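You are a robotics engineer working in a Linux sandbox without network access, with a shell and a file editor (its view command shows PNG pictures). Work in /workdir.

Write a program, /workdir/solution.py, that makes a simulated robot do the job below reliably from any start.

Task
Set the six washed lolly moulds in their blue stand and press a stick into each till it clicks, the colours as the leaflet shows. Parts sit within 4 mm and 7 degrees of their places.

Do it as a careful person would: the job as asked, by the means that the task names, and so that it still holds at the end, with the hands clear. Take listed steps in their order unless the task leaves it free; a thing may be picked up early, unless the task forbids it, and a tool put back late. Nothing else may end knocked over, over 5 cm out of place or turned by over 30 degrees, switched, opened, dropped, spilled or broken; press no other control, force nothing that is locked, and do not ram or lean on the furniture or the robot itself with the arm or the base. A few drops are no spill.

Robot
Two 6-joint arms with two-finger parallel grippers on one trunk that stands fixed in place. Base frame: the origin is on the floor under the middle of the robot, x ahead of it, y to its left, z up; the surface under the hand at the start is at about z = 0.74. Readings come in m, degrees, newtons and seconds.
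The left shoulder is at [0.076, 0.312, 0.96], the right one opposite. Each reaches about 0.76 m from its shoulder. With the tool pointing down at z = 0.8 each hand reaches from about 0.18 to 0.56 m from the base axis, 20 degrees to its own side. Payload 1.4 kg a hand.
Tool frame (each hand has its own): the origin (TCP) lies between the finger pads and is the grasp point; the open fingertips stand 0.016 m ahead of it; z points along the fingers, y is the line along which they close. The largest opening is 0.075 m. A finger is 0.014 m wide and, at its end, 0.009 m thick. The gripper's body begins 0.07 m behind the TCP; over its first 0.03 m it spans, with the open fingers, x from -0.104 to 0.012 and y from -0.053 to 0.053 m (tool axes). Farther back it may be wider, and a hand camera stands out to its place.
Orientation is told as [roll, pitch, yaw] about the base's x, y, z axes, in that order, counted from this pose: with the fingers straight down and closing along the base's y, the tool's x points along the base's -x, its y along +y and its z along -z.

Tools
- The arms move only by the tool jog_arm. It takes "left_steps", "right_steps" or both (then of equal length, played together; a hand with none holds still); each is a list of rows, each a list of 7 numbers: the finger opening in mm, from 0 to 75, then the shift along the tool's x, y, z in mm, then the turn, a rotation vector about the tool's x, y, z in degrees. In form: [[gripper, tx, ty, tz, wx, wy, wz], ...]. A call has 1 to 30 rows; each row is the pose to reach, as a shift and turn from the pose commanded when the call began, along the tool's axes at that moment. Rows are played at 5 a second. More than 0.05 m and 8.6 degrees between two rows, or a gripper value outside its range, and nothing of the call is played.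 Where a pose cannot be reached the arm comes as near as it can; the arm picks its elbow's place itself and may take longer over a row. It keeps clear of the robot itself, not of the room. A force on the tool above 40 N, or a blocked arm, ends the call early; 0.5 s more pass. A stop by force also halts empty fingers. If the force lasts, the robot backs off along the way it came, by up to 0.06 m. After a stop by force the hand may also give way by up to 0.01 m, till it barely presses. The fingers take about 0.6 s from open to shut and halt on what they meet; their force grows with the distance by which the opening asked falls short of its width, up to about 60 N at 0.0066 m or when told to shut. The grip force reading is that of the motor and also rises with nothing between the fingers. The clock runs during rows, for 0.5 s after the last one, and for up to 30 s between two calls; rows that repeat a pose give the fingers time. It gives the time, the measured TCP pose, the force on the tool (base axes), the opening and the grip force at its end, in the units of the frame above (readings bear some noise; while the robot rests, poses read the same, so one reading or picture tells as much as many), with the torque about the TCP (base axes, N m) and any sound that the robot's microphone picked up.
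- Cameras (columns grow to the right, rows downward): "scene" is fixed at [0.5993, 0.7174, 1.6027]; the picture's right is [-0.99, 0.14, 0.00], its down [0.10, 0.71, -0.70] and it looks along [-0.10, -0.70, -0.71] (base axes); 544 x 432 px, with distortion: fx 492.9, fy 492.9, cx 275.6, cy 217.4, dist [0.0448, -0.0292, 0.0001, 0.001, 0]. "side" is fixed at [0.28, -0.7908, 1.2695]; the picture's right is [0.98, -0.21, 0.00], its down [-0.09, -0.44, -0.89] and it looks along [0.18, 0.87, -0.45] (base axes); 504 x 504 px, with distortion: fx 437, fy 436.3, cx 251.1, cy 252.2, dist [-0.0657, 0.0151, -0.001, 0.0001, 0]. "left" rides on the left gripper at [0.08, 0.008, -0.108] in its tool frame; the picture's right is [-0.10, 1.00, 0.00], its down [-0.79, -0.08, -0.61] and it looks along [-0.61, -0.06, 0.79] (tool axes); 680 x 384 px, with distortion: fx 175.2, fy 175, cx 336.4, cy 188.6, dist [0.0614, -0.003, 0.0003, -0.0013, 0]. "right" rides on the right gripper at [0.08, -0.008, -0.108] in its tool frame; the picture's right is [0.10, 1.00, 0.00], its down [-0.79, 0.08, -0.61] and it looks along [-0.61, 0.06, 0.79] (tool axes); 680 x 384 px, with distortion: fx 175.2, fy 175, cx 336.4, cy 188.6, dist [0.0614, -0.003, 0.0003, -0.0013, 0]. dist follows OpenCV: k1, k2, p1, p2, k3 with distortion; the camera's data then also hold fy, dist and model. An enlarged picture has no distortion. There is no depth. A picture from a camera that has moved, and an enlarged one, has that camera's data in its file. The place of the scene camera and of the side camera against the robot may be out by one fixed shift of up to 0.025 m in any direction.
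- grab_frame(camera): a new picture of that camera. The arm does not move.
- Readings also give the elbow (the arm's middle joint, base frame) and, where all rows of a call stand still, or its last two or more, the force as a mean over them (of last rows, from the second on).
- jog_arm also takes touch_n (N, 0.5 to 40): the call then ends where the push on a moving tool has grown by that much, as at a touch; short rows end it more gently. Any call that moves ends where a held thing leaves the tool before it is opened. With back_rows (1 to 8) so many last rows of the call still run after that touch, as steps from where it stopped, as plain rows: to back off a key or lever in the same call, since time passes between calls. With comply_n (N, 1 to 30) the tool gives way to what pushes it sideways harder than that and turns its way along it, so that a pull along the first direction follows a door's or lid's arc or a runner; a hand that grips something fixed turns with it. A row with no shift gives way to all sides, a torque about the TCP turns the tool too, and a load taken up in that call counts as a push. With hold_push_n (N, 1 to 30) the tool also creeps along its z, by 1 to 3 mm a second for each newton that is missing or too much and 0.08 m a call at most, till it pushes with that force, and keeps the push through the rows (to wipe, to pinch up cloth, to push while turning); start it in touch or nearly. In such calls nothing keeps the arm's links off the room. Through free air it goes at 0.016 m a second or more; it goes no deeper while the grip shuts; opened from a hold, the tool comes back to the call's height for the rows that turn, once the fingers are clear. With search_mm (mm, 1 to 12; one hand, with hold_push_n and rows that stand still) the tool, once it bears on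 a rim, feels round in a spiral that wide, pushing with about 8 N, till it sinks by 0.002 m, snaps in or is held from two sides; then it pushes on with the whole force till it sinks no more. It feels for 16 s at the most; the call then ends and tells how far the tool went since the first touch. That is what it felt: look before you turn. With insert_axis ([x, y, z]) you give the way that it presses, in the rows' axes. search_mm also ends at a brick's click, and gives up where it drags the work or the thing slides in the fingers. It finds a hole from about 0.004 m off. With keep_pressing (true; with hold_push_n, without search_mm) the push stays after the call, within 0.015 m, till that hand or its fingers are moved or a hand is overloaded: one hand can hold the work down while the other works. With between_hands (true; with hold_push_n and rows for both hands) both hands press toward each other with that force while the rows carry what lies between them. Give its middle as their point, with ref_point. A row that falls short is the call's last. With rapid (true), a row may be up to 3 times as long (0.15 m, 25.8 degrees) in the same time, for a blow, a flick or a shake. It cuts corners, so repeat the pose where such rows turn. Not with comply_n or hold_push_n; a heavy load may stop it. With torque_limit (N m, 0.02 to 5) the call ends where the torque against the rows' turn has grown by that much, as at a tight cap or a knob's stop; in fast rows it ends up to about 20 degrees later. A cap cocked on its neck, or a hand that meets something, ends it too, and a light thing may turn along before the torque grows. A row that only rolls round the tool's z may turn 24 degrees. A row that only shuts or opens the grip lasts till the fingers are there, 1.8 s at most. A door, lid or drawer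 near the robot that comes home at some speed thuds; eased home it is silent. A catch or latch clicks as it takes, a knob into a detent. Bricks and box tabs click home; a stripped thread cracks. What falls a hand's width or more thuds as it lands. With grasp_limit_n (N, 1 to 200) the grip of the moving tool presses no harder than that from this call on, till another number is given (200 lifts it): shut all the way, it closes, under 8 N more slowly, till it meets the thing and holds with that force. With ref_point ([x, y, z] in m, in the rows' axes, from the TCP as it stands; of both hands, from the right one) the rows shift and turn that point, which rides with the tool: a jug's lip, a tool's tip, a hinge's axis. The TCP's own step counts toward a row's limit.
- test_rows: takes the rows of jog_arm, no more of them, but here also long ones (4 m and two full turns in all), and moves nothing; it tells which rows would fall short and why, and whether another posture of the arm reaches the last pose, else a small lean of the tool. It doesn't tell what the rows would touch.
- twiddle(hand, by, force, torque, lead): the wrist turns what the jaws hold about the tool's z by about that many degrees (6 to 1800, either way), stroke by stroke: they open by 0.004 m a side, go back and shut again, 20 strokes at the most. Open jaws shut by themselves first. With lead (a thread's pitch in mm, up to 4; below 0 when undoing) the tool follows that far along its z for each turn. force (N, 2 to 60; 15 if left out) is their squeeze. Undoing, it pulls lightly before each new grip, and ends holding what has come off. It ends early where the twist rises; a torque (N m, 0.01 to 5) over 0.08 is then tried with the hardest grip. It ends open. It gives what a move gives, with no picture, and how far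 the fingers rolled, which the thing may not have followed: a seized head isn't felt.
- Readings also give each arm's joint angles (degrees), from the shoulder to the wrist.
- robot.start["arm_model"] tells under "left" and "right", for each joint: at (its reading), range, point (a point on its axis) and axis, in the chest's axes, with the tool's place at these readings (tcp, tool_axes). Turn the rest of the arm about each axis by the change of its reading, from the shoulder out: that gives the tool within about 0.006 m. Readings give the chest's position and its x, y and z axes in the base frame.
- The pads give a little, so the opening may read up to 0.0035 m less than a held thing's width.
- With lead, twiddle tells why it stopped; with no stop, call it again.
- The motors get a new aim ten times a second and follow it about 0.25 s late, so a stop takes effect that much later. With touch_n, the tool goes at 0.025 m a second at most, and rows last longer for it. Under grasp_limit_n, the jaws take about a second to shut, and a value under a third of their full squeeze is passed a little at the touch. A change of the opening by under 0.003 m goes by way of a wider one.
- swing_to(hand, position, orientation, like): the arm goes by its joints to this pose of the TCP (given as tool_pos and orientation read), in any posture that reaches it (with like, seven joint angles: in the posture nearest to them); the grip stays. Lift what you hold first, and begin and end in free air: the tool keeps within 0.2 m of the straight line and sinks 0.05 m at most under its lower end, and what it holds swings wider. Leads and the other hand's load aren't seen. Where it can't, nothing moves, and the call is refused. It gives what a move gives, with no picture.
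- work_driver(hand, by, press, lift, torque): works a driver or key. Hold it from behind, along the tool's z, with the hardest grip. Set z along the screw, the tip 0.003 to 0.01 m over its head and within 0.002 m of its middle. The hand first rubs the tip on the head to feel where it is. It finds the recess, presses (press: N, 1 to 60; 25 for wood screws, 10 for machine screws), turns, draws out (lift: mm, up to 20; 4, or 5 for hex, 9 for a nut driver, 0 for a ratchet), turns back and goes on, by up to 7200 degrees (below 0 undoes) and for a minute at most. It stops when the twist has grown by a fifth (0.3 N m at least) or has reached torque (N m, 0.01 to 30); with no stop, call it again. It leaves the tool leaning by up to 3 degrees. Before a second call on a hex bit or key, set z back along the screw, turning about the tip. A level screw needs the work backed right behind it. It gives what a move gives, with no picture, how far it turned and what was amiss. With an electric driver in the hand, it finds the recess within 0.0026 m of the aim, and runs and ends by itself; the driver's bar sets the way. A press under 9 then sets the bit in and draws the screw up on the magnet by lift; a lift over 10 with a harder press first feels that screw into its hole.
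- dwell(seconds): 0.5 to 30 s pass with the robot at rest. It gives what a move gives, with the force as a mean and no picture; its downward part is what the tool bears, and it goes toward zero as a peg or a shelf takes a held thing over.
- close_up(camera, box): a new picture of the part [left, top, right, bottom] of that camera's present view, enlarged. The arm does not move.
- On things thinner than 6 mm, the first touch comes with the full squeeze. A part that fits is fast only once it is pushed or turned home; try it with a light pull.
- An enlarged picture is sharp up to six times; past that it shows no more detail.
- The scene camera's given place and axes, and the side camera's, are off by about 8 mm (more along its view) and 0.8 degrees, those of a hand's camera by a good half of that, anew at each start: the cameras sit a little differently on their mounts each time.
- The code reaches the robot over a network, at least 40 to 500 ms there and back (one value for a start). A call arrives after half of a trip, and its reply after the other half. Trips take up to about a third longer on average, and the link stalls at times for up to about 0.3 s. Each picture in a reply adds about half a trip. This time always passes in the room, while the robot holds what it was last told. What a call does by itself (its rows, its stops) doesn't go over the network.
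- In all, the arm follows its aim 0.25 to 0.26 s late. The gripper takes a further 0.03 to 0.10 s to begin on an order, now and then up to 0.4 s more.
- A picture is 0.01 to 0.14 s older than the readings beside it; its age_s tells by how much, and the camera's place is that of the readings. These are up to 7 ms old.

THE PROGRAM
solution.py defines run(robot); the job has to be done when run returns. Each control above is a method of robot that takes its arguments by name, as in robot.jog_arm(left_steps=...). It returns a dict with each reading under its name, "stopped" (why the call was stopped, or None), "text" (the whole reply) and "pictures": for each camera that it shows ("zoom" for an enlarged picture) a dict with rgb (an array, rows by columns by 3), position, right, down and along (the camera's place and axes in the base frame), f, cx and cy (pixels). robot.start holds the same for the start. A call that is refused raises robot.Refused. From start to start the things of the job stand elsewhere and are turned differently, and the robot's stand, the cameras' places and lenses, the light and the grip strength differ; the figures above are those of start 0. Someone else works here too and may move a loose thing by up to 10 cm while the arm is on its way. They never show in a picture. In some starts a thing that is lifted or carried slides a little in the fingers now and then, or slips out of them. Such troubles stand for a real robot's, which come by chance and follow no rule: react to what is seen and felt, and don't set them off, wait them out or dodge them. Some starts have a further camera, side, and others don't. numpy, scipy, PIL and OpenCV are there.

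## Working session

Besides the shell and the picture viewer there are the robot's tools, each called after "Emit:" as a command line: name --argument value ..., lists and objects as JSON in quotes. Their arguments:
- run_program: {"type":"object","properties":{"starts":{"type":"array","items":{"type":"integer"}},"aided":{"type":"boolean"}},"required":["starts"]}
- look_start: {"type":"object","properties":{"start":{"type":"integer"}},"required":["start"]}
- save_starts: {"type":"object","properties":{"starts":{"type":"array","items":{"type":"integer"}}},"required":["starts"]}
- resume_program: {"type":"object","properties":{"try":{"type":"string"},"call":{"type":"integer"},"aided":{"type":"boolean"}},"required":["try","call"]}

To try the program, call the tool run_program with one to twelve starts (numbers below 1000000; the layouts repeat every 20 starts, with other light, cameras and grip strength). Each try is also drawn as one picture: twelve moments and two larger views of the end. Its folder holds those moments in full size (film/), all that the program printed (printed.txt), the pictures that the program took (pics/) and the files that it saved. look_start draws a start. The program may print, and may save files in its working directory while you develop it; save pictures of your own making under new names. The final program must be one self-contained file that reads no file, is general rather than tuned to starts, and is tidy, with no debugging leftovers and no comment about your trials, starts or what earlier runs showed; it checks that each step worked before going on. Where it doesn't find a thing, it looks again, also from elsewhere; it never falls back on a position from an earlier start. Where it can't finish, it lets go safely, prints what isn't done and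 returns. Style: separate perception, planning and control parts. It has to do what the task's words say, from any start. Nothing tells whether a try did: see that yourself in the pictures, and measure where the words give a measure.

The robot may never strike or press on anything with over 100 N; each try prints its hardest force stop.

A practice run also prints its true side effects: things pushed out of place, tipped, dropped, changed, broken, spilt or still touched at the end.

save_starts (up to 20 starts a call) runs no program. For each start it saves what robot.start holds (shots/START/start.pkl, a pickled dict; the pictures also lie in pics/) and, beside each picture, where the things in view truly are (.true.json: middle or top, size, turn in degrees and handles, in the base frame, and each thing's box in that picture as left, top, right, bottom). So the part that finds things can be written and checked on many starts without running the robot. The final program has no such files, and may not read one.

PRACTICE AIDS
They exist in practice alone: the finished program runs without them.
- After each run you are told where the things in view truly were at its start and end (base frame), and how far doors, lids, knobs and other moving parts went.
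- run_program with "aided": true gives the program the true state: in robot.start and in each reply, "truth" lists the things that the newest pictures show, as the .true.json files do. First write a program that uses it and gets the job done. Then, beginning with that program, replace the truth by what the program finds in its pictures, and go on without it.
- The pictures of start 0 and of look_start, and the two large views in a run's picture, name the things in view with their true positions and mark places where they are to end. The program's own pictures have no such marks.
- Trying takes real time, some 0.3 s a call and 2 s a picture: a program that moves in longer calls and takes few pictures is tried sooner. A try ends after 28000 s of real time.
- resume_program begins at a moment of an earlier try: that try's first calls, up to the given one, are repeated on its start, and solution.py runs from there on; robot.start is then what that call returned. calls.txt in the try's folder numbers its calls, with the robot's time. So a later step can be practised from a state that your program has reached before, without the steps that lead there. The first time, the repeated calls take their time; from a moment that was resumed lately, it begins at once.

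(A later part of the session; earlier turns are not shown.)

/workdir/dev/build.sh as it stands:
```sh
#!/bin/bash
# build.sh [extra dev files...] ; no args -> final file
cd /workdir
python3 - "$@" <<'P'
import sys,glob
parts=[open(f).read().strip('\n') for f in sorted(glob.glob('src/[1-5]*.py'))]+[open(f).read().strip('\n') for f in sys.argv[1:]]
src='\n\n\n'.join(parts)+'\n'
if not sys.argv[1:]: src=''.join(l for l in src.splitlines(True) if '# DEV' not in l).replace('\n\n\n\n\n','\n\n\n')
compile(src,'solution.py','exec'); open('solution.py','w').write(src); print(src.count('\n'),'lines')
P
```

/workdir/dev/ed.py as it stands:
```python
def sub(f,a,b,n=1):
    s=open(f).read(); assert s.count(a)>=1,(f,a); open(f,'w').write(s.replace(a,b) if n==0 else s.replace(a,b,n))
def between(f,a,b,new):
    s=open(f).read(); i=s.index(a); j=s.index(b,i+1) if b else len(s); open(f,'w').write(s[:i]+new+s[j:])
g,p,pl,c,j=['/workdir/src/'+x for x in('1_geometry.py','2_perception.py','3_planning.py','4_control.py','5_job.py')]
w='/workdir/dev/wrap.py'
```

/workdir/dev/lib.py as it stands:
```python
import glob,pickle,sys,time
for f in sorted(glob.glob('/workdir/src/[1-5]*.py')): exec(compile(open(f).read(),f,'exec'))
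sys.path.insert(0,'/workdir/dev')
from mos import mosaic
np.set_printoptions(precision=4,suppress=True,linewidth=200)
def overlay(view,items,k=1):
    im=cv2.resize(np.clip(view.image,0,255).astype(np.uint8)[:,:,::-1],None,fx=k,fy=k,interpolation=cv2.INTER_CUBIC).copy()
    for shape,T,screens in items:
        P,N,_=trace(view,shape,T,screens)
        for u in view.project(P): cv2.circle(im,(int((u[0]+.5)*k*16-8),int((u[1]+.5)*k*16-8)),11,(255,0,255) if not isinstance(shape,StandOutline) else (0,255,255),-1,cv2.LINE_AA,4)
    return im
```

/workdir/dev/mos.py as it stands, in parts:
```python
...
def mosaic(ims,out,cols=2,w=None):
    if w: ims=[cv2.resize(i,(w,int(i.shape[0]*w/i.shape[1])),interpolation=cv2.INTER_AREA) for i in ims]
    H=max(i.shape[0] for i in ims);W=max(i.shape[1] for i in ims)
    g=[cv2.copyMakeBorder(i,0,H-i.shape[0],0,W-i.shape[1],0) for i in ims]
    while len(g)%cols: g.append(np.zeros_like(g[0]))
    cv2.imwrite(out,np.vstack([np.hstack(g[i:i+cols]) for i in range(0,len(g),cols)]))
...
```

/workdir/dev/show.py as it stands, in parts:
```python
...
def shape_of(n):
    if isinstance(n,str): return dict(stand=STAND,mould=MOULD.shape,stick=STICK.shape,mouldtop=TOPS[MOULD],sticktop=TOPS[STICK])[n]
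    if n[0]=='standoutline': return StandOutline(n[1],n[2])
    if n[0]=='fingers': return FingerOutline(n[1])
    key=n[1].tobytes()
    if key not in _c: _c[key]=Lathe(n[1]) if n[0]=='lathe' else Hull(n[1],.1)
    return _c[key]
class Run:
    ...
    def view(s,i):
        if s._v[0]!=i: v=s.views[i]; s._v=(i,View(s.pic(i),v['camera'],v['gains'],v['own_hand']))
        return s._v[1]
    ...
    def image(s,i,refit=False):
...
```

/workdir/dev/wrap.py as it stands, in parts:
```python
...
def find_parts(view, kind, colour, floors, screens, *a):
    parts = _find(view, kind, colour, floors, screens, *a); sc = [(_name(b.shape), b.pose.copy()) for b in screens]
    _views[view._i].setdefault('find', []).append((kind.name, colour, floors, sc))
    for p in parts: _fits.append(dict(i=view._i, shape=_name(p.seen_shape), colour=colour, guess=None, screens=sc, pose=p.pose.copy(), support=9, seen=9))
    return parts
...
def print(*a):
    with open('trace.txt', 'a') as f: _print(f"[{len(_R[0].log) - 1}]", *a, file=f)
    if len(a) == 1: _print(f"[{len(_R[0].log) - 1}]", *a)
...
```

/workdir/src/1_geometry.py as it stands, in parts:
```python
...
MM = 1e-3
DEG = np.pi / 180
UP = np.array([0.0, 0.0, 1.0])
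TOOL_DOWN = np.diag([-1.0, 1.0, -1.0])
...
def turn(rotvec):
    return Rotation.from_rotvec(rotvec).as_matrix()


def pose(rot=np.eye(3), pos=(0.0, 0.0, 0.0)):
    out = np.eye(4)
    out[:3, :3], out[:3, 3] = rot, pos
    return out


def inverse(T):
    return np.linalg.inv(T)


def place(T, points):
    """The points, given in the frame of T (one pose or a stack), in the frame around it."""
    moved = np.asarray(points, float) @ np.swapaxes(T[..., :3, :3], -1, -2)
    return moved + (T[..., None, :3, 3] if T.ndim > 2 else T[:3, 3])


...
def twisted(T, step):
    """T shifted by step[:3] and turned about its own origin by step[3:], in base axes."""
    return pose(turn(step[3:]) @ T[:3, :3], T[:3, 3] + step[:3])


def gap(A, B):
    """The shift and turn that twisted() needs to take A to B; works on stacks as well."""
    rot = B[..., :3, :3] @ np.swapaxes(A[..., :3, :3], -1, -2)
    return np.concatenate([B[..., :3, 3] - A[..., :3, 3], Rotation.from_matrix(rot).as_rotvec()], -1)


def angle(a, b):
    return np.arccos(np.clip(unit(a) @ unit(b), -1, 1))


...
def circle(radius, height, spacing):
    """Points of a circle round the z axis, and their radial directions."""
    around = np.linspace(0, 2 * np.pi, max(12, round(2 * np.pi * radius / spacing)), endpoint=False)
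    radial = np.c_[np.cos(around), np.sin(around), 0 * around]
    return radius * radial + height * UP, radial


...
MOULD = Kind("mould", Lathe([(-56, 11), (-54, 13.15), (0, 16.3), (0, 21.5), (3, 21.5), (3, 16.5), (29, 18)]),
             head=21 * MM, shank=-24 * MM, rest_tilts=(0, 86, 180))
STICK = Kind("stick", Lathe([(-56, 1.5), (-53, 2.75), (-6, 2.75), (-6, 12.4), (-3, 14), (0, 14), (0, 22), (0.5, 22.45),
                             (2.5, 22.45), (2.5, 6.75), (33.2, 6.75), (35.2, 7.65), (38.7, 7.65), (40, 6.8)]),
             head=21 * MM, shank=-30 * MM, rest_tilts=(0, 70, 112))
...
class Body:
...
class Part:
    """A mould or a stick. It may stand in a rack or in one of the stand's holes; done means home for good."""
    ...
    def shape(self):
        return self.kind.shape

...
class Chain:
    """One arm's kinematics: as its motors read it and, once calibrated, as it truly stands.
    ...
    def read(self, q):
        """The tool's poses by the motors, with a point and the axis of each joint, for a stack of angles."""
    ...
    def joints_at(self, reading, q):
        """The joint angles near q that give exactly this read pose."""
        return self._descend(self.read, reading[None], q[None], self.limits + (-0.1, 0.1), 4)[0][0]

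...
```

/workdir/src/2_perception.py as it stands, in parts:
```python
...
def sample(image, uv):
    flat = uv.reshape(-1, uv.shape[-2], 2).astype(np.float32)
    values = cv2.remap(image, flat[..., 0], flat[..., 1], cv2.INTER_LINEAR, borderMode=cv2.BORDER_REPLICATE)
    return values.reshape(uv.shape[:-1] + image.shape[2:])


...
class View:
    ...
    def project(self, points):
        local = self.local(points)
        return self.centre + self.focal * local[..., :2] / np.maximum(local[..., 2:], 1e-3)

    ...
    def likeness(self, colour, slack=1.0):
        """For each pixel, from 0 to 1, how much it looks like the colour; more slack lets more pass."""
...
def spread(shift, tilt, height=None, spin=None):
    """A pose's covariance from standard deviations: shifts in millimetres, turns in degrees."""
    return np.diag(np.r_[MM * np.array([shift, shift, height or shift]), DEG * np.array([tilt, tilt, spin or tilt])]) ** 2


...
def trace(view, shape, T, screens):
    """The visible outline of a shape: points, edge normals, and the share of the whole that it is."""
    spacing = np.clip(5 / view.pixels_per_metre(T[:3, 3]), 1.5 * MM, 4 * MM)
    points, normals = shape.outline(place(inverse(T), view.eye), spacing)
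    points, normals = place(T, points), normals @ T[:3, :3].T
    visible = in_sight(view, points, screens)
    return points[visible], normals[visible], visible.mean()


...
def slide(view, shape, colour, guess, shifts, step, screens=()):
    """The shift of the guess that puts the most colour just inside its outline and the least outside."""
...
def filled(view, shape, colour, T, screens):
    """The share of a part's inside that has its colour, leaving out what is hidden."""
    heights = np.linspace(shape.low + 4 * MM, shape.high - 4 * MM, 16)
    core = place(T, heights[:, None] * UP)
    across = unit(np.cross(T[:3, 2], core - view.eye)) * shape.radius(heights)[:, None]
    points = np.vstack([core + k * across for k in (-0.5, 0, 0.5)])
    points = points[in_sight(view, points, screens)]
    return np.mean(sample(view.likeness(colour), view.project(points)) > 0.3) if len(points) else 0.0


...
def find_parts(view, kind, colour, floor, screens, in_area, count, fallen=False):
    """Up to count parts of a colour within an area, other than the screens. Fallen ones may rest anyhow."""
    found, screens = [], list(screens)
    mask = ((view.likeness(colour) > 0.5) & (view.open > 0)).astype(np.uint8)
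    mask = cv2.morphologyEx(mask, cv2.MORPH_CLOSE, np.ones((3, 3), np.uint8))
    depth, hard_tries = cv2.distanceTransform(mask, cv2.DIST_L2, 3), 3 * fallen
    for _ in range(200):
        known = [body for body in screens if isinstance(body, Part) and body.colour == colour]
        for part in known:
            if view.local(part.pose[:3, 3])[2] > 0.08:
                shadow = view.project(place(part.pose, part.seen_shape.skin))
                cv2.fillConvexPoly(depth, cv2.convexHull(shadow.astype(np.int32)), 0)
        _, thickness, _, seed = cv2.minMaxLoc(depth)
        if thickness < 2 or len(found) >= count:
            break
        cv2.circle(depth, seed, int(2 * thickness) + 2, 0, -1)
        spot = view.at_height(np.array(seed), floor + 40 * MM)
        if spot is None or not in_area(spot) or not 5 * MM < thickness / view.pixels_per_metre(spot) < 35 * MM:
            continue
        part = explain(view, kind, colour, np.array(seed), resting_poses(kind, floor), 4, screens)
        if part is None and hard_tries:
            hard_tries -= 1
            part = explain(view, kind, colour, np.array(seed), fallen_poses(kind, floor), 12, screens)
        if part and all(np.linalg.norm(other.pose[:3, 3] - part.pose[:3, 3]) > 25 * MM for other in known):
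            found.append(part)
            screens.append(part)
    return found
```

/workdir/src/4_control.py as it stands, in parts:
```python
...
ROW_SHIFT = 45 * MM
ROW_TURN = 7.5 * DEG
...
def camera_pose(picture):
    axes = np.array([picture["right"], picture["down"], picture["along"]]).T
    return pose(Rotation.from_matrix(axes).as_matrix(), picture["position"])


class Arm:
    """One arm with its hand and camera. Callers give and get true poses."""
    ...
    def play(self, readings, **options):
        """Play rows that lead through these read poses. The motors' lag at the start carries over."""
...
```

View /workdir/view/a.png

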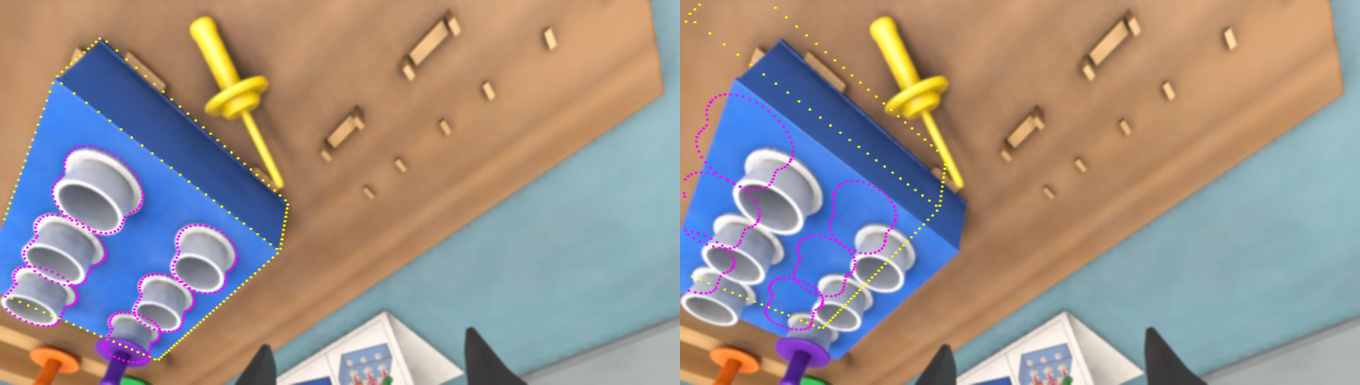

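```bash
cd /workdir && grep "^\[232\]" runs/011_start1/trace.txt; grep "^\[241\]\|^\[339\]\|^\[50\]" runs/011_start19/trace.txt; cat > /tmp/a.py <<'E'
exec(open('dev/show.py').read().split("if __name__")[0])
def dg(A, B): return (gap(A, B) / np.r_[[MM] * 3, [DEG] * 3]).round(1)
def rd(r,s='left'): return pose(Rotation.from_euler("xyz", r[f"{s}_orientation"], degrees=True).as_matrix()@TOOL_DOWN, r[f"{s}_tool_pos"])
R=Run('runs/011_start1'); log=R.log
for i in (231,343):
    j=i-1
    while 'left_tool_pos' not in log[j][2]: j-=1
    row=np.array(log[i][1]['left_steps'][-1]); goal=rd(log[j][2])@pose(turn(row[4:]*DEG),row[1:4]*MM)
    print(i,log[j][2]['left_joint angles'],log[i][2]['left_joint angles'],len(log[i][1]['left_steps']),dg(goal,rd(log[i][2])),log[i][2]['left_ft_force'],log[j][2]['time_s'],log[i][2]['time_s'])
    print([ (t['name'],t['centre']) for t in log[i][2].get('truth',[])][:3], list(log[i][2]['pictures']))
    p=log[i][2]['pictures']['left']; print({k:v for k,v in p.items() if k!='rgb'})
st=log[0][2]; mount=inverse(rd(st))@camera_pose(st['pictures']['left'])
ims=[]
for i in (343,344):
    p=log[i][2]['pictures']['left' if i==343 else 'zoom']; im=cv2.imdecode(p['rgb'],1)[:,:,::-1].copy()
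    if i==343: im=cv2.resize(im[0:192,153:493],(680,385))
    ims.append(im)
mosaic(ims,'view/a.png',2)
E
dev/py /tmp/a.py
```

```text
[232] found white mould [0.595 0.283 0.773] [ 0.988 -0.042  0.146] False
[50] check green stick 1.0 1.0 [-1.5 -1.2  1.9  0.2 -0.1 -0. ]
[241] check white mould 0.96 1.0 [-1.4 -2.7 -0.1  0.  -0.  -1.2]
[241] check white mould 1.0 0.62 [-0.5  0.9 -1.6  0.  -0.8 -1.6]
[241] check white mould 0.56 1.0 [ 2.2  7.3  0.5 -0.3  0.4 -0.2]
[241] pick white mould left [ 0.363  0.003 -0.932  0.562  0.247  0.773]
[339] check white mould 0.42 1.0 [ 2.5  1.5  0.1  0.2 -0.7 -1. ]
231 [8.8, 49.7, 0.0, 27.4, 81.0, 104.0, 39.1] [8.9, 49.9, 0.0, 26.8, 80.6, 104.0, 39.0] 1 [ 3.2 -0.9  1.  -0.1 -0.7 -0. ] [-10.7, 2.2, -3.9] 425.2 426.9
[('lolly mould', [0.578, 0.282, 0.769]), ('lolly mould', [0.448, -0.078, 0.803]), ('lolly mould', [0.52, -0.01, 0.803])] []Traceback (most recent call last):
  File "/tmp/a.py", line 11, in <module>
    p=log[i][2]['pictures']['left']; print({k:v for k,v in p.items() if k!='rgb'})
      ~~~~~~~~~~~~~~~~~~~~~^^^^^^^^
KeyError: 'left'
```

View /workdir/view/a.png

```text
The path /workdir/view/a.png does not exist. Please provide a valid path.
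```

```bash
cd /workdir && cat > /tmp/a.py <<'E'
exec(open('dev/show.py').read().split("if __name__")[0])
def dg(A, B): return (gap(A, B) / np.r_[[MM] * 3, [DEG] * 3]).round(1)
def rd(r,s='left'): return pose(Rotation.from_euler("xyz", r[f"{s}_orientation"], degrees=True).as_matrix()@TOOL_DOWN, r[f"{s}_tool_pos"])
R=Run('runs/011_start1'); log=R.log
ch=Chain(log[0][2],'left')
for i in (336,339,341,343,345,347):
    j=i-1
    while 'left_tool_pos' not in log[j][2]: j-=1
    rows=np.array(log[i][1]['left_steps']); q=DEG*np.array(log[j][2]['left_joint angles'])[ch.used]; el=[]
    for row in rows:
        goal=rd(log[j][2])@pose(turn(row[4:]*DEG),row[1:4]*MM); q=ch.joints_at(goal,q); q=ch.joints_at(goal,q); el.append(round(q[2]/DEG,1))
    print(i,el,log[i][2]['left_joint angles'],dg(goal,rd(log[i][2])),log[i][2]['left_ft_force'],log[j][2]['time_s'],log[i][2]['time_s'])
E
dev/py /tmp/a.py; sed -n 338,350p runs/011_start1/calls.txt | cut -c1-150; ls runs/011_start1 runs/011_start1/pics | head -30
```

```text
336 [np.float64(116.8), np.float64(109.5), np.float64(100.2), np.float64(89.5), np.float64(78.7), np.float64(69.1), np.float64(61.4), np.float64(55.0)] [18.2, 31.2, 0.0, 55.1, 81.4, 82.5, -37.5] [-1.1 -0.5  1.1  0.1 -0.1  0.4] [-5.6, 0.8, -3.7] 641.2 643.5
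339 [np.float64(55.7), np.float64(57.1), np.float64(58.5), np.float64(59.4)] [2.4, 28.5, 0.0, 59.8, 80.2, 82.4, -38.9] [-1.6 -0.3 -1.2  0.2  0.3 -0.2] [0.5, -0.6, 0.4] 645.0 661.2
341 [np.float64(63.5), np.float64(68.5), np.float64(74.8), np.float64(81.3), np.float64(86.6), np.float64(90.7)] [25.5, 4.7, 0.0, 90.3, 72.8, 82.1, -38.3] [ 1.  -0.8  0.4 -0.1 -0.   0.4] [5.5, -2.2, 3.8] 661.2 676.1
343 [np.float64(84.5), np.float64(76.9), np.float64(67.0), np.float64(55.7), np.float64(45.0), np.float64(36.3), np.float64(29.3)] [11.1, 49.0, 0.0, 27.8, 78.8, 81.0, -24.5] [ 4.5  0.6  5.1  0.3 -1.7 -0.6] [-9.6, 1.1, -3.3] 676.1 678.9
345 [np.float64(30.8), np.float64(33.4), np.float64(36.8), np.float64(40.7), np.float64(44.3), np.float64(47.1), np.float64(49.4)] [27.4, 37.9, 0.0, 48.1, 75.6, 74.5, -40.2] [-4.1 -0.3 -2.3  0.   1.8  0.5] [4.6, -2.1, 2.4] 678.9 711.0
347 [np.float64(48.0), np.float64(47.6), np.float64(47.2), np.float64(46.7), np.float64(46.1), np.float64(45.5), np.float64(44.9), np.float64(44.3), np.float64(43.8), np.float64(43.4), np.float64(43.0), np.float64(42.6)] [-18.5, 41.2, 0.0, 43.2, 76.4, 74.4, -42.7] [ 2.9 -1.2 -2.1  0.1 -0.4 -0.3] [-9.0, -3.4, -4.8] 711.0 716.2
338 645.0 s close_up
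339 661.2 s jog_arm
340 661.3 s close_up
341 676.1 s jog_arm
342 676.2 s close_up
343 678.9 s jog_arm
344 679.0 s close_up
345 711.0 s jog_arm
346 711.0 s close_up
347 716.2 s jog_arm
348 716.2 s close_up
349 718.2 s jog_arm
350 718.2 s close_up
runs/011_start1:
calls.txt
film
film.png
fits.pkl
log.pkl
pics
printed.txt
solution.py
trace.txt

runs/011_start1/pics:
000_left.json
000_left.png
000_right.json
000_right.png
000_scene.json
000_scene.png
000_side.json
000_side.png
002_zoom.json
002_zoom.png
004_zoom.json
004_zoom.png
007_zoom.json
007_zoom.png
008_zoom.json
008_zoom.png
010_zoom.json
010_zoom.png
```

```bash
cd /workdir && cat > solution.py <<'E'
import pickle, numpy as np, cv2
def run(robot):
    ims=[]
    for k in range(4):
        p=robot.close_up(camera='left',box=[153,0,493,192])['pictures']['zoom']; ims.append(p['rgb']); print(p['position'],p['along'],p['age_s'])
        r=robot.dwell(seconds=0.5); print(r['time_s'],r['left_joint angles'],r['left_ft_force'])
    cv2.imwrite('four.png',np.vstack([np.hstack(ims[:2]),np.hstack(ims[2:])])[:,:,::-1])
E
```

```text
(no output)
```

Emit:
resume_program --try "011_start1" --call 343 --aided true

```text
start 1: the program ran to its end; ended at 683 s after 8 calls; force stops 1, the hardest at 40 N; side effects: lolly mould3 on the floor; picture: runs/012_start1/film.png
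truly, at the start (base frame, m): lolly mould middle [0.583, 0.325, 0.771], turned -90.0 degrees; lolly mould middle [0.583, 0.25, 0.771], turned -90.0 degrees; lolly mould middle [0.583, 0.175, 0.771], turned -90.0 degrees; lolly mould middle [0.413, 0.325, 0.771], turned -90.0 degrees; lolly mould middle [0.413, 0.25, 0.771], turned -90.0 degrees; lolly mould middle [0.413, 0.175, 0.771], turned -90.0 degrees; lolly stick middle [0.405, -0.31, 0.802], turned -90.0 degrees; lolly stick middle [0.405, -0.21, 0.802], turned -90.0 degrees; lolly stick middle [0.485, -0.31, 0.802], turned -90.0 degrees; lolly stick middle [0.565, -0.21, 0.802], turned -90.0 degrees; lolly stick middle [0.565, -0.31, 0.802], turned -90.0 degrees; lolly stick middle [0.485, -0.21, 0.802], turned -90.0 degrees
truly, at the end (base frame, m): lolly mould middle [0.566, 0.211, 0.769], turned 69.0 degrees; lolly mould middle [0.348, -0.183, 0.769], turned 139.0 degrees; lolly mould middle [0.519, -0.01, 0.803], turned 136.0 degrees; lolly mould middle [0.541, 0.119, 0.019], turned -176.0 degrees; lolly mould middle [0.52, 0.057, 0.803], turned 142.0 degrees; lolly mould middle [0.52, -0.079, 0.803], turned 143.0 degrees; lolly stick middle [0.405, -0.31, 0.802], turned -90.0 degrees; lolly stick middle [0.405, -0.211, 0.802], turned -92.0 degrees; lolly stick middle [0.484, -0.311, 0.802], turned -90.0 degrees; lolly stick middle [0.565, -0.21, 0.802], turned -90.0 degrees; lolly stick middle [0.565, -0.31, 0.802], turned -90.0 degrees; lolly stick middle [0.485, -0.21, 0.802], turned -90.0 degrees; mould stand middle [0.485, -0.01, 0.783], turned -90.0 degrees; wooden draining board middle [0.505, -0.01, 0.771], turned -90.0 degrees
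[0.4503 0.2658 1.0891] [ 0.666  -0.5945 -0.4506] 0.017
679.6 [12.0, 45.5, 0.0, 30.4, 80.3, 80.1, -24.9] [-9.7, 2.1, -4.6]
[0.4504 0.2657 1.0898] [ 0.6668 -0.5947 -0.449 ] 0.017
680.7 [12.0, 45.5, 0.0, 30.4, 80.3, 80.1, -24.9] [-7.6, 0.7, -4.3]
[0.4504 0.2657 1.0898] [ 0.6668 -0.5948 -0.4489] 0.03
681.9 [12.0, 45.5, 0.0, 30.3, 80.3, 80.1, -24.9] [-8.1, 0.8, -3.5]
[0.4504 0.2657 1.0898] [ 0.6669 -0.5948 -0.4488] 0.034
683.1 [12.0, 45.5, 0.0, 30.3, 80.3, 80.1, -24.9] [-6.8, 0.7, -2.9]
```

View /workdir/runs/012_start1/four.png

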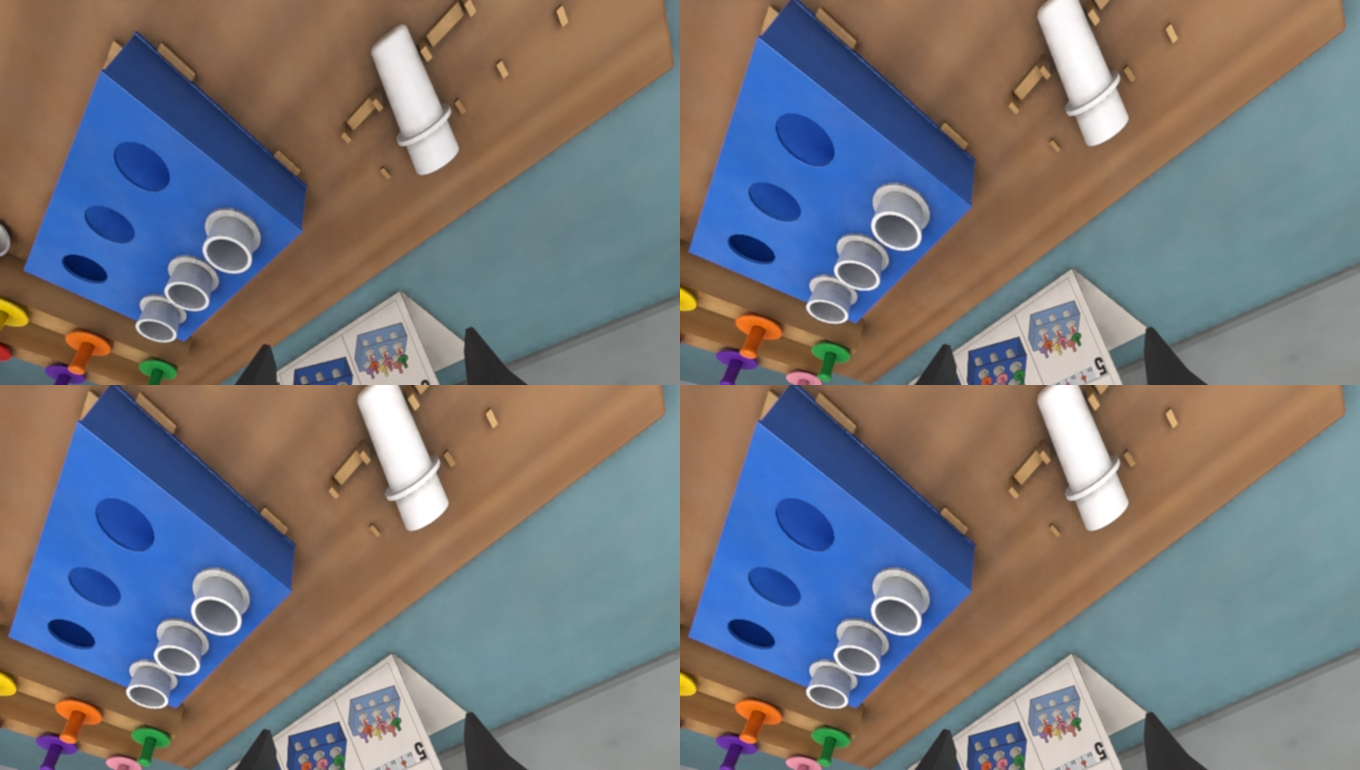

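```bash
cd /workdir && dev/build.sh dev/wrap.py; python3 - <<'E'
import cv2,numpy as np
im=cv2.imread('runs/012_start1/four.png',0).astype(np.float32); h,w=im.shape; q=[im[:h//2,:w//2],im[:h//2,w//2:],im[h//2:,:w//2],im[h//2:,w//2:]]
for x in q[:3]: print(cv2.phaseCorrelate(x,q[3]))
E
```

```text
1910 lines
((0.4887495949635081, 0.00016440357575220332), 0.05861527665456136)
((-0.1128112762597766, -0.1254984768707459), 0.9820483952098422)
((-0.06008629932154008, -0.06771768285301505), 0.9807231566111246)
```

```bash
cd /workdir && cat > dev/x_settle.py <<'E'
def run(robot):
    arm = Arm(robot, 'left'); arm.partner = Arm(robot, 'right')
    A = DEG * np.array([25.5, 4.7, 90.3, 72.8, 82.1, -38.3]); B = DEG * np.array([11.1, 49.0, 29.3, 78.8, 81.0, -24.5])
    C = DEG * np.array([10, 35, 80, 30, 90, 0.]); D = DEG * np.array([-30, -15, 115, 61, 91, 0.])
    def move(q, ease, slow, still):
        R = arm.chain.read(np.linspace(arm.q, q, 60))[0]
        moves = gap(R[:-1], R[1:])
        rows = np.maximum(np.linalg.norm(moves[:, :3], axis=1) / ROW_SHIFT, np.linalg.norm(moves[:, 3:], axis=1) / ROW_TURN)
        passed = np.r_[0, np.cumsum(rows + 1e-9)]
        times = np.linspace(0, 1, int(slow * passed[-1]) + 2)[1:]
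        spots = np.interp(passed[-1] * (times - ease * np.sin(2 * np.pi * times) / (2 * np.pi)), passed, range(len(passed)))
        before = np.minimum(spots.astype(int), len(moves) - 1)
        path = [twisted(R[i], moves[i] * (spot - i)) for i, spot in zip(before, spots)]
        path += [path[-1]] * still
        t0 = arm.play(path[:30])['time_s']; return len(path), t0
    def grey(): 
        p = robot.close_up(camera='left', box=[153, 0, 493, 192])['pictures']['zoom']; return cv2.cvtColor(p['rgb'], cv2.COLOR_RGB2GRAY), p
    for name, (a, b) in dict(AB=(A, B), DC=(D, C)).items():
        for ease, slow, still in ((.3, 1.35, 0), (.3, 1.35, 1), (.3, 1.35, 2), (.8, 1.85, 0), (.8, 1.85, 1)):
            move(a, .3, 1.35, 0); n, t0 = move(b, ease, slow, still)
            ims = [grey() for _ in range(4)]; t1 = robot.dwell(seconds=1)['time_s']; last = grey(); out = []
            pts = cv2.goodFeaturesToTrack(last[0][:300], 60, .02, 10)
            for im, p in ims:
                nx, st, _ = cv2.calcOpticalFlowPyrLK(last[0], im, pts, None, winSize=(31, 31), maxLevel=4)
                out.append(f"{np.median(np.linalg.norm((nx - pts)[st[:, 0] > 0], axis=2)):.1f}px/{np.linalg.norm(p['position'] - last[1]['position']) * 1000:.1f}mm/{p['age_s']}")
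            print(f"{name} {ease} {still} rows {n} dt {t1 - t0:.1f} " + ' '.join(out))
E
dev/build.sh dev/x_settle.py
```

```text
1882 lines
```

Emit:
run_program --starts '[1,5]' --aided true

```text
start 1: the program ran to its end; ended at 79 s after 80 calls; force stops 0; side effects: none; picture: runs/013_start1/film.png
truly, at the start (base frame, m): lolly mould middle [0.583, 0.325, 0.771], turned -90.0 degrees; lolly mould middle [0.583, 0.25, 0.771], turned -90.0 degrees; lolly mould middle [0.583, 0.175, 0.771], turned -90.0 degrees; lolly mould middle [0.413, 0.325, 0.771], turned -90.0 degrees; lolly mould middle [0.413, 0.25, 0.771], turned -90.0 degrees; lolly mould middle [0.413, 0.175, 0.771], turned -90.0 degrees; lolly stick middle [0.405, -0.31, 0.802], turned -90.0 degrees; lolly stick middle [0.405, -0.21, 0.802], turned -90.0 degrees; lolly stick middle [0.485, -0.31, 0.802], turned -90.0 degrees; lolly stick middle [0.565, -0.21, 0.802], turned -90.0 degrees; lolly stick middle [0.565, -0.31, 0.802], turned -90.0 degrees; lolly stick middle [0.485, -0.21, 0.802], turned -90.0 degrees
truly, at the end (base frame, m): lolly mould middle [0.583, 0.325, 0.771], turned -90.0 degrees; lolly mould middle [0.583, 0.25, 0.771], turned -90.0 degrees; lolly mould middle [0.583, 0.175, 0.771], turned -90.0 degrees; lolly mould middle [0.413, 0.325, 0.771], turned -90.0 degrees; lolly mould middle [0.413, 0.25, 0.771], turned -90.0 degrees; lolly mould middle [0.413, 0.175, 0.771], turned -90.0 degrees; lolly stick middle [0.405, -0.31, 0.802], turned -90.0 degrees; lolly stick middle [0.405, -0.21, 0.802], turned -90.0 degrees; lolly stick middle [0.485, -0.31, 0.802], turned -90.0 degrees; lolly stick middle [0.565, -0.21, 0.802], turned -90.0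 degrees; lolly stick middle [0.565, -0.31, 0.802], turned -90.0 degrees; lolly stick middle [0.485, -0.21, 0.802], turned -90.0 degrees; mould stand middle [0.485, -0.01, 0.783], turned -90.0 degrees; wooden draining board middle [0.505, -0.01, 0.771], turned -90.0 degrees; ice lolly leaflet middle [0.828, -0.136, 0.873], turned -89.0 degrees
AB 0.3 0 rows 7 dt 2.0 38.6px/3.0mm/0.018 38.2px/2.1mm/0.028 33.0px/1.9mm/0.038 28.5px/2.0mm/0.034
AB 0.3 1 rows 8 dt 2.0 15.3px/0.3mm/0.048 8.3px/0.3mm/0.048 0.5px/0.2mm/0.024 0.4px/0.0mm/0.044
AB 0.3 2 rows 9 dt 2.0 0.4px/0.1mm/0.027 0.5px/0.1mm/0.047 0.4px/0.1mm/0.047 0.4px/0.1mm/0.034
AB 0.8 0 rows 10 dt 2.0 58.9px/0.8mm/0.027 55.2px/0.7mm/0.037 46.8px/0.8mm/0.024 40.5px/0.6mm/0.024
AB 0.8 1 rows 11 dt 2.0 8.6px/0.9mm/0.017 1.8px/0.3mm/0.017 0.9px/0.1mm/0.037 0.8px/0.0mm/0.047
DC 0.3 0 rows 13 dt 2.0 0.3px/0.1mm/0.017 0.4px/0.1mm/0.027 1.0px/0.1mm/0.037 0.7px/0.1mm/0.047
DC 0.3 1 rows 14 dt 2.0 0.5px/0.1mm/0.017 0.3px/0.1mm/0.037 0.2px/0.1mm/0.047 0.7px/0.1mm/0.023
DC 0.3 2 rows 15 dt 2.0 0.3px/0.1mm/0.016 0.3px/0.1mm/0.026 0.7px/0.1mm/0.046 0.8px/0.1mm/0.023
DC 0.8 0 rows 17 dt 2.1 0.2px/0.2mm/0.026 0.3px/0.2mm/0.036 0.8px/0.2mm/0.019 0.4px/0.2mm/0.019
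DC 0.8 1 rows 18 dt 2.0 1.7px/0.1mm/0.046 0.5px/0.1mm/0.033 1.7px/0.1mm/0.043 0.4px/0.0mm/0.019

start 5: the program ran to its end; ended at 110 s after 80 calls; force stops 0; side effects: none; picture: runs/013_start5/film.png
truly, at the start (base frame, m): lolly mould middle [0.583, 0.325, 0.771], turned -90.0 degrees; lolly mould middle [0.583, 0.25, 0.771], turned -90.0 degrees; lolly mould middle [0.583, 0.175, 0.771], turned -90.0 degrees; lolly mould middle [0.413, 0.325, 0.771], turned -90.0 degrees; lolly mould middle [0.413, 0.25, 0.771], turned -90.0 degrees; lolly mould middle [0.413, 0.175, 0.771], turned -90.0 degrees; lolly stick middle [0.405, -0.31, 0.802], turned -90.0 degrees; lolly stick middle [0.405, -0.21, 0.802], turned -90.0 degrees; lolly stick middle [0.485, -0.31, 0.802], turned -90.0 degrees; lolly stick middle [0.565, -0.21, 0.802], turned -90.0 degrees; lolly stick middle [0.565, -0.31, 0.802], turned -90.0 degrees; lolly stick middle [0.485, -0.21, 0.802], turned -90.0 degrees
truly, at the end (base frame, m): lolly mould middle [0.583, 0.325, 0.771], turned -90.0 degrees; lolly mould middle [0.583, 0.25, 0.771], turned -90.0 degrees; lolly mould middle [0.583, 0.175, 0.771], turned -90.0 degrees; lolly mould middle [0.413, 0.325, 0.771], turned -90.0 degrees; lolly mould middle [0.413, 0.25, 0.771], turned -90.0 degrees; lolly mould middle [0.413, 0.175, 0.771], turned -90.0 degrees; lolly stick middle [0.405, -0.31, 0.802], turned -90.0 degrees; lolly stick middle [0.405, -0.21, 0.802], turned -90.0 degrees; lolly stick middle [0.485, -0.31, 0.802], turned -90.0 degrees; lolly stick middle [0.565, -0.21, 0.802], turned -90.0 degrees; lolly stick middle [0.565, -0.31, 0.802], turned -90.0 degrees; lolly stick middle [0.485, -0.21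, 0.802], turned -90.0 degrees; mould stand middle [0.485, -0.01, 0.783], turned -90.0 degrees; wooden draining board middle [0.505, -0.01, 0.771], turned -90.0 degrees; ice lolly leaflet middle [0.867, 0.031, 0.873], turned -89.0 degrees
AB 0.3 0 rows 7 dt 4.0 68.5px/1.7mm/0.02 30.5px/0.8mm/0.045 0.5px/0.1mm/0.036 0.5px/0.1mm/0.034
AB 0.3 1 rows 8 dt 4.0 23.6px/1.1mm/0.032 2.5px/0.6mm/0.04 2.5px/0.7mm/0.028 2.8px/0.8mm/0.013
AB 0.3 2 rows 9 dt 4.0 59.7px/0.9mm/0.02 32.8px/1.0mm/0.042 0.2px/0.1mm/0.023 0.1px/0.1mm/0.028
AB 0.8 0 rows 9 dt 4.0 36.4px/2.4mm/0.042 2.4px/1.0mm/0.033 0.3px/0.1mm/0.035 0.2px/0.0mm/0.019
AB 0.8 1 rows 11 dt 4.2 36.5px/0.9mm/0.02 1.4px/0.1mm/0.032 0.3px/0.0mm/0.04 0.2px/0.0mm/0.028
DC 0.3 0 rows 13 dt 4.1 0.6px/0.1mm/0.038 1.0px/0.1mm/0.03 0.9px/0.1mm/0.031 0.3px/0.1mm/0.033
DC 0.3 1 rows 14 dt 4.2 0.7px/0.2mm/0.042 0.9px/0.1mm/0.037 0.7px/0.1mm/0.042 0.9px/0.1mm/0.037
DC 0.3 2 rows 15 dt 4.2 0.4px/0.1mm/0.016 1.0px/0.1mm/0.024 0.3px/0.1mm/0.019 0.9px/0.1mm/0.03
DC 0.8 0 rows 17 dt 4.2 1.0px/0.1mm/0.041 1.1px/0.1mm/0.019 0.8px/0.1mm/0.044 1.0px/0.1mm/0.019
DC 0.8 1 rows 18 dt 4.1 0.6px/0.1mm/0.015 0.4px/0.1mm/0.04 1.1px/0.1mm/0.015 1.4px/0.1mm/0.037
```

```bash
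cd /workdir && dev/build.sh dev/wrap.py >/dev/null; cat > dev/fp.py <<'E'
"""dev/py dev/fp.py RUN idx colour [fallen]: verbose find_parts"""
exec(open('dev/show.py').read().split("if __name__")[0])
R=Run(sys.argv[1]); i=int(sys.argv[2]); colour=sys.argv[3]; v=R.view(i)
kn,_,floor,sc=[f for f in R.views[i]['find'] if f[1]==colour][0]; kind=MOULD if kn=='mould' else STICK
screens=[Part(MOULD if n=='mould' else STICK,'white' if n=='mould' else 'x',T) if isinstance(n,str) and n in('mould','stick') else Body(shape_of(n),T) for n,T in sc]
_e,_r,_f=explain,refine,filled
def explain(view,kind,colour,pixel,poses,*a):
    print('explain',pixel,len(poses)); t=time.time(); r=_e(view,kind,colour,pixel,poses,*a); print(' ->',r and (r.pose[:3,3],r.pose[:3,2]),round(time.time()-t,1)); return r
def refine(*a,**k):
    f=_r(*a,**k)
    if 'expected' in k: print('   fit',f.pose[:3,3],f.pose[:3,2].round(2),round(f.support,2),round(f.seen,2),round(_f(a[0],a[1],a[2],f.pose,a[5]),2))
    return f
found=find_parts(v,kind,colour,floor,screens,lambda p:p[0]<.7,6 if colour=='white' else 1,len(sys.argv)>4)
im=overlay(v,[(p.seen_shape,p.pose,screens) for p in found])
mosaic([im,cv2.cvtColor((v.likeness(colour)*255).astype(np.uint8),cv2.COLOR_GRAY2BGR)],'view/a.png',2)
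E
dev/py dev/fp.py runs/011_start19 39 white; dev/py dev/fp.py runs/011_start1 338 yellow 1
```

```text
explain [318  50] 26
   fit [0.4185 0.2446 0.771 ] [ 1.    0.03 -0.  ] 1.0 0.67 1.0
   fit [0.4217 0.2447 0.7706] [-1.   -0.04 -0.  ] 0.38 0.9 0.69
   fit [0.4151 0.2503 0.7745] [ 0.98 -0.17 -0.04] 0.41 0.65 0.93
 -> (array([0.4185, 0.2446, 0.771 ]), array([ 0.9996,  0.0293, -0.0045])) 0.4
explain [381 284] 26
 -> None 0.1
explain [321 295] 26
 -> None 0.1
explain [236  83] 26
   fit [0.421  0.1691 0.7701] [ 1.    0.03 -0.01] 1.0 0.65 1.0
 -> (array([0.421 , 0.1691, 0.7701]), array([ 0.9996,  0.025 , -0.0092])) 0.2
explain [357 227] 26
   fit [0.59   0.2497 0.7705] [1.   0.03 0.02] 0.96 1.0 1.0
   fit [0.5667 0.2517 0.7812] [-0.07 -0.04 -1.  ] 0.59 1.0 1.0
   fit [0.5647 0.2501 0.8041] [0.19 0.04 0.98] 0.66 1.0 1.0
   fit [0.5709 0.2512 0.7714] [-0.99 -0.06  0.09] 0.56 1.0 1.0
 -> (array([0.59  , 0.2497, 0.7705]), array([0.9994, 0.0281, 0.0216])) 0.4
explain [299 239] 26
   fit [0.5926 0.174  0.7697] [1.   0.04 0.02] 0.99 1.0 1.0
   fit [0.5735 0.1695 0.7717] [-0.99  0.01  0.1 ] 0.47 1.0 1.0
 -> (array([0.5926, 0.174 , 0.7697]), array([0.9991, 0.036 , 0.0242])) 0.3
explain [273 308] 26
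 -> None 0.2
explain [279 288] 26
 -> None 0.2
explain [207 300] 26
 -> None 0.1
explain [316 189] 46
   fit [0.4918 0.1326 0.7729] [-0.87  0.26 -0.42] 0.97 1.0 0.6
   fit [0.489  0.1343 0.7744] [-0.92  0.39 -0.01] 0.63 1.0 0.54
   fit [0.4991 0.1341 0.7733] [ 0.82 -0.45 -0.36] 0.43 1.0 0.69
   fit [0.4698 0.1524 0.808 ] [-0.    0.01  1.  ] 0.33 1.0 0.6
 -> None 1.3
explain [316 189] 552
   fit [0.4918 0.1326 0.7726] [-0.87  0.26 -0.42] 0.98 1.0 0.6
   fit [0.4827 0.142  0.793 ] [-0.63  0.06 -0.78] 0.62 1.0 0.6
   fit [0.4929 0.1299 0.7645] [-0.92  0.38 -0.05] 0.7 1.0 0.52
   fit [0.4916 0.1329 0.7734] [-0.87  0.26 -0.42] 0.98 1.0 0.6
   fit [0.4937 0.1359 0.788 ] [-0.53 -0.   -0.85] 0.6 1.0 0.52
   fit [0.4904 0.1413 0.7857] [ 0.82 -0.21  0.53] 0.37 1.0 0.58
   fit [0.4946 0.134  0.7649] [ 0.92 -0.39  0.09] 0.41 1.0 0.67
   fit [0.4711 0.1501 0.8032] [-0.09 -0.5  -0.86] 0.39 1.0 0.58
   fit [0.4877 0.1554 0.8312] [ 0.59 -0.03  0.8 ] 0.4 1.0 0.62
   fit [0.4874 0.1334 0.7935] [-0.96  0.28 -0.01] 0.39 1.0 0.48
   fit [0.4732 0.1552 0.8267] [-0.64  0.07 -0.76] 0.48 1.0 0.62
   fit [0.4915 0.1331 0.7741] [-0.87  0.26 -0.42] 0.98 1.0 0.6
   fit [0.4861 0.1405 0.7958] [ 0.96 -0.2   0.19] 0.24 1.0 0.52
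   fit [0.4941 0.1447 0.8025] [ 0.55 -0.01  0.84] 0.49 1.0 0.58
   fit [0.4713 0.1475 0.7989] [-0.14 -0.03  0.99] 0.37 1.0 0.42
 -> None 10.8
```

View /workdir/view/a.png

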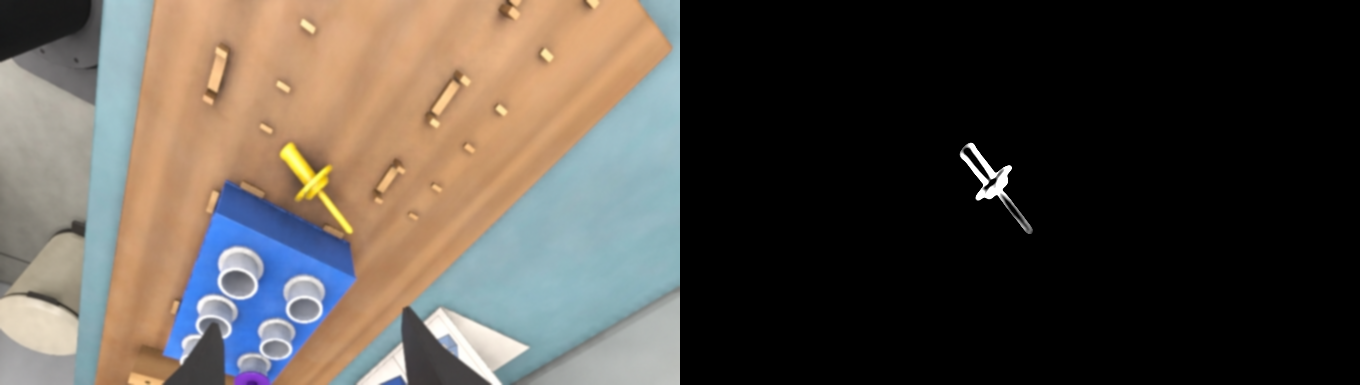

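```bash
cd /workdir && dev/py dev/fp.py runs/011_start19 39 white >/dev/null
```

```text
(no output)
```

View /workdir/view/a.png

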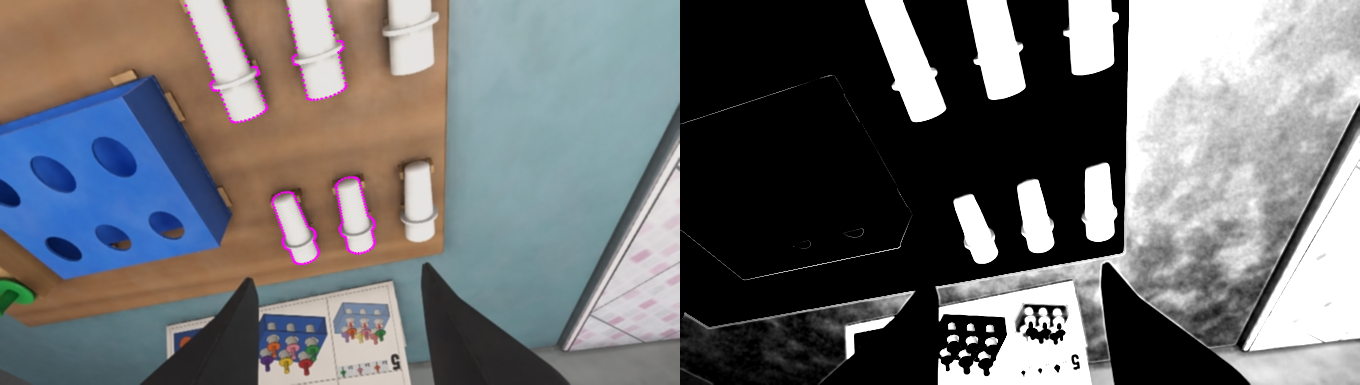

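```bash
cd /workdir && PYTHONPATH=dev python3 - <<'E'
from ed import *
sub(p,"return np.mean(sample(view.likeness(colour), view.project(points)) > 0.3)","return np.mean(sample(view.likeness(colour, 1.8), view.project(points)) > 0.3)")
sub(p,'''    flat = uv.reshape(-1, uv.shape[-2], 2).astype(np.float32)
''','''    if not uv.size:
        return np.zeros(uv.shape[:-1] + image.shape[2:], image.dtype)
    flat = uv.reshape(-1, uv.shape[-2], 2).astype(np.float32)
''')
sub(p,"return points[visible], normals[visible], visible.mean()","return points[visible], normals[visible], visible.sum() / max(len(visible), 1)")
sub(p,'''    depth, hard_tries = cv2.distanceTransform(mask, cv2.DIST_L2, 3), 3 * fallen
''','''    depth, patches = cv2.distanceTransform(mask, cv2.DIST_L2, 3), cv2.connectedComponents(mask)[1]
    hard_tries = 3 * fallen
''')
sub(p,'''        cv2.circle(depth, seed, int(2 * thickness) + 2, 0, -1)
''','''        near = cv2.circle(np.zeros_like(mask), seed, int(2 * thickness) + 2, 1, -1)
        depth[(near > 0) & (patches == patches[seed[::-1]])] = 0
''')
E
cat > dev/fpall.py <<'E'
"""all logged finds: support, score, error against the truth"""
exec(open('dev/show.py').read().split("if __name__")[0])
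for run in sys.argv[1:]:
    R=Run(run)
    st=[f for f in R.fits if f['colour']=='blue'][-1]['guess']; to=pose(pos=(.485,-.01,.816))@inverse(st)
    for f in R.fits:
        if f['support']!=9: continue
        v=R.view(f['i']); sh=shape_of(f['shape']); sc=R.screens(f)
        r=refine(v,sh,f['colour'],f['pose'],spread(3,1),sc); s=slide(v,sh,f['colour'],f['pose'],np.zeros((1,3)),4*MM,sc)[0]
        T=to@f['pose']; mid=place(T,(0,0,-.0135 if f['colour']=='white' else -.008))
        tr=[t for t in R.log[f['i']][2].get('truth',[]) if t['name'].endswith('mould' if f['colour']=='white' else 'stick')]
        t=min(tr,key=lambda t:np.linalg.norm(mid-t['centre'])) if tr else dict(centre=(0,0,0),tilt=0)
        e=np.linalg.norm(mid-t['centre'])*1000; dt=angle(T[:3,2],UP)/DEG-t['tilt']
        print('BAD' if e>10 or abs(dt)>15 else 'ok ',run[5:],f['i'],f['colour'],'sup %.2f seen %.2f score %.2f err %.0f dt %.0f tilt %d'%(r.support,r.seen,s,e,dt,t['tilt']))
E
dev/py dev/fpall.py runs/01[01]_* runs/009_* > /tmp/o.txt; grep BAD /tmp/o.txt; echo; grep ^ok /tmp/o.txt | sort -k6 -n | head -12; echo;  grep ^ok /tmp/o.txt | sort -k10 -n | head -8; wc -l /tmp/o.txt
```

```text
BAD 010_start0 48 green sup 1.00 seen 1.00 score 0.90 err 11 dt 1 tilt 0
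BAD 010_start2 57 yellow sup 0.89 seen 0.82 score 0.55 err 10 dt 170 tilt 0
BAD 011_start1 234 white sup 0.88 seen 1.00 score 0.45 err 30 dt 5 tilt 81
BAD 011_start1 344 white sup 0.91 seen 0.64 score 0.66 err 34 dt 5 tilt 0
BAD 011_start1 390 yellow sup 0.85 seen 0.63 score 0.61 err 18 dt -51 tilt 113
BAD 011_start1 399 yellow sup 0.76 seen 1.00 score 0.62 err 6 dt -50 tilt 113
BAD 011_start19 86 white sup 0.71 seen 1.00 score 0.25 err 210 dt -4 tilt 90
BAD 011_start19 122 white sup 0.73 seen 0.65 score 0.24 err 25 dt -55 tilt 90
BAD 011_start19 296 white sup 0.77 seen 1.00 score 0.26 err 219 dt 84 tilt 0
BAD 011_start19 327 white sup 0.67 seen 0.80 score 0.40 err 25 dt -131 tilt 180
BAD 011_start19 336 white sup 0.74 seen 1.00 score 0.20 err 221 dt 76 tilt 0
BAD 009_start11 39 green sup 1.00 seen 1.00 score 0.93 err 11 dt 1 tilt 0
BAD 009_start14 39 green sup 1.00 seen 1.00 score 0.90 err 10 dt 0 tilt 0
BAD 009_start14 39 pink sup 0.69 seen 0.56 score 0.54 err 64 dt 67 tilt 0
BAD 009_start15 39 green sup 1.00 seen 1.00 score 0.93 err 11 dt 0 tilt 0
BAD 009_start17 39 green sup 0.96 seen 1.00 score 0.93 err 10 dt 0 tilt 0

ok  011_start1 236 white sup 0.88 seen 1.00 score 0.42 err 4 dt 1 tilt 81
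ok  011_start19 136 white sup 0.89 seen 1.00 score 0.44 err 5 dt -0 tilt 93
ok  009_start12 47 orange sup 0.90 seen 0.93 score 0.53 err 3 dt 0 tilt 0
ok  009_start15 39 pink sup 0.90 seen 1.00 score 0.89 err 4 dt 0 tilt 0
ok  009_start13 39 purple sup 0.91 seen 1.00 score 0.95 err 2 dt 0 tilt 0
ok  009_start9 40 orange sup 0.91 seen 1.00 score 0.45 err 5 dt 0 tilt 0
ok  011_start1 376 yellow sup 0.91 seen 1.00 score 0.90 err 3 dt 2 tilt 113
ok  009_start18 40 purple sup 0.93 seen 1.00 score 1.00 err 3 dt 0 tilt 0
ok  009_start7 39 purple sup 0.93 seen 1.00 score 0.95 err 3 dt 0 tilt 0
ok  010_start0 48 pink sup 0.93 seen 1.00 score 0.90 err 4 dt 0 tilt 0
ok  009_start10 39 orange sup 0.94 seen 1.00 score 0.31 err 2 dt 0 tilt 0
ok  009_start16 39 purple sup 0.94 seen 1.00 score 1.00 err 2 dt 0 tilt 0

ok  009_start11 39 orange sup 1.00 seen 1.00 score 0.25 err 4 dt 0 tilt 0
ok  009_start10 39 orange sup 0.94 seen 1.00 score 0.31 err 2 dt 0 tilt 0
ok  011_start19 42 orange sup 0.95 seen 1.00 score 0.32 err 5 dt 0 tilt 0
ok  009_start13 36 white sup 0.97 seen 1.00 score 0.37 err 2 dt -1 tilt 90
ok  009_start13 36 white sup 0.96 seen 1.00 score 0.38 err 2 dt -1 tilt 90
ok  009_start13 36 white sup 0.96 seen 1.00 score 0.39 err 2 dt -0 tilt 90
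ok  009_start13 36 white sup 1.00 seen 1.00 score 0.40 err 2 dt 0 tilt 90
ok  009_start18 40 orange sup 1.00 seen 1.00 score 0.40 err 4 dt 0 tilt 0
253 /tmp/o.txt
```

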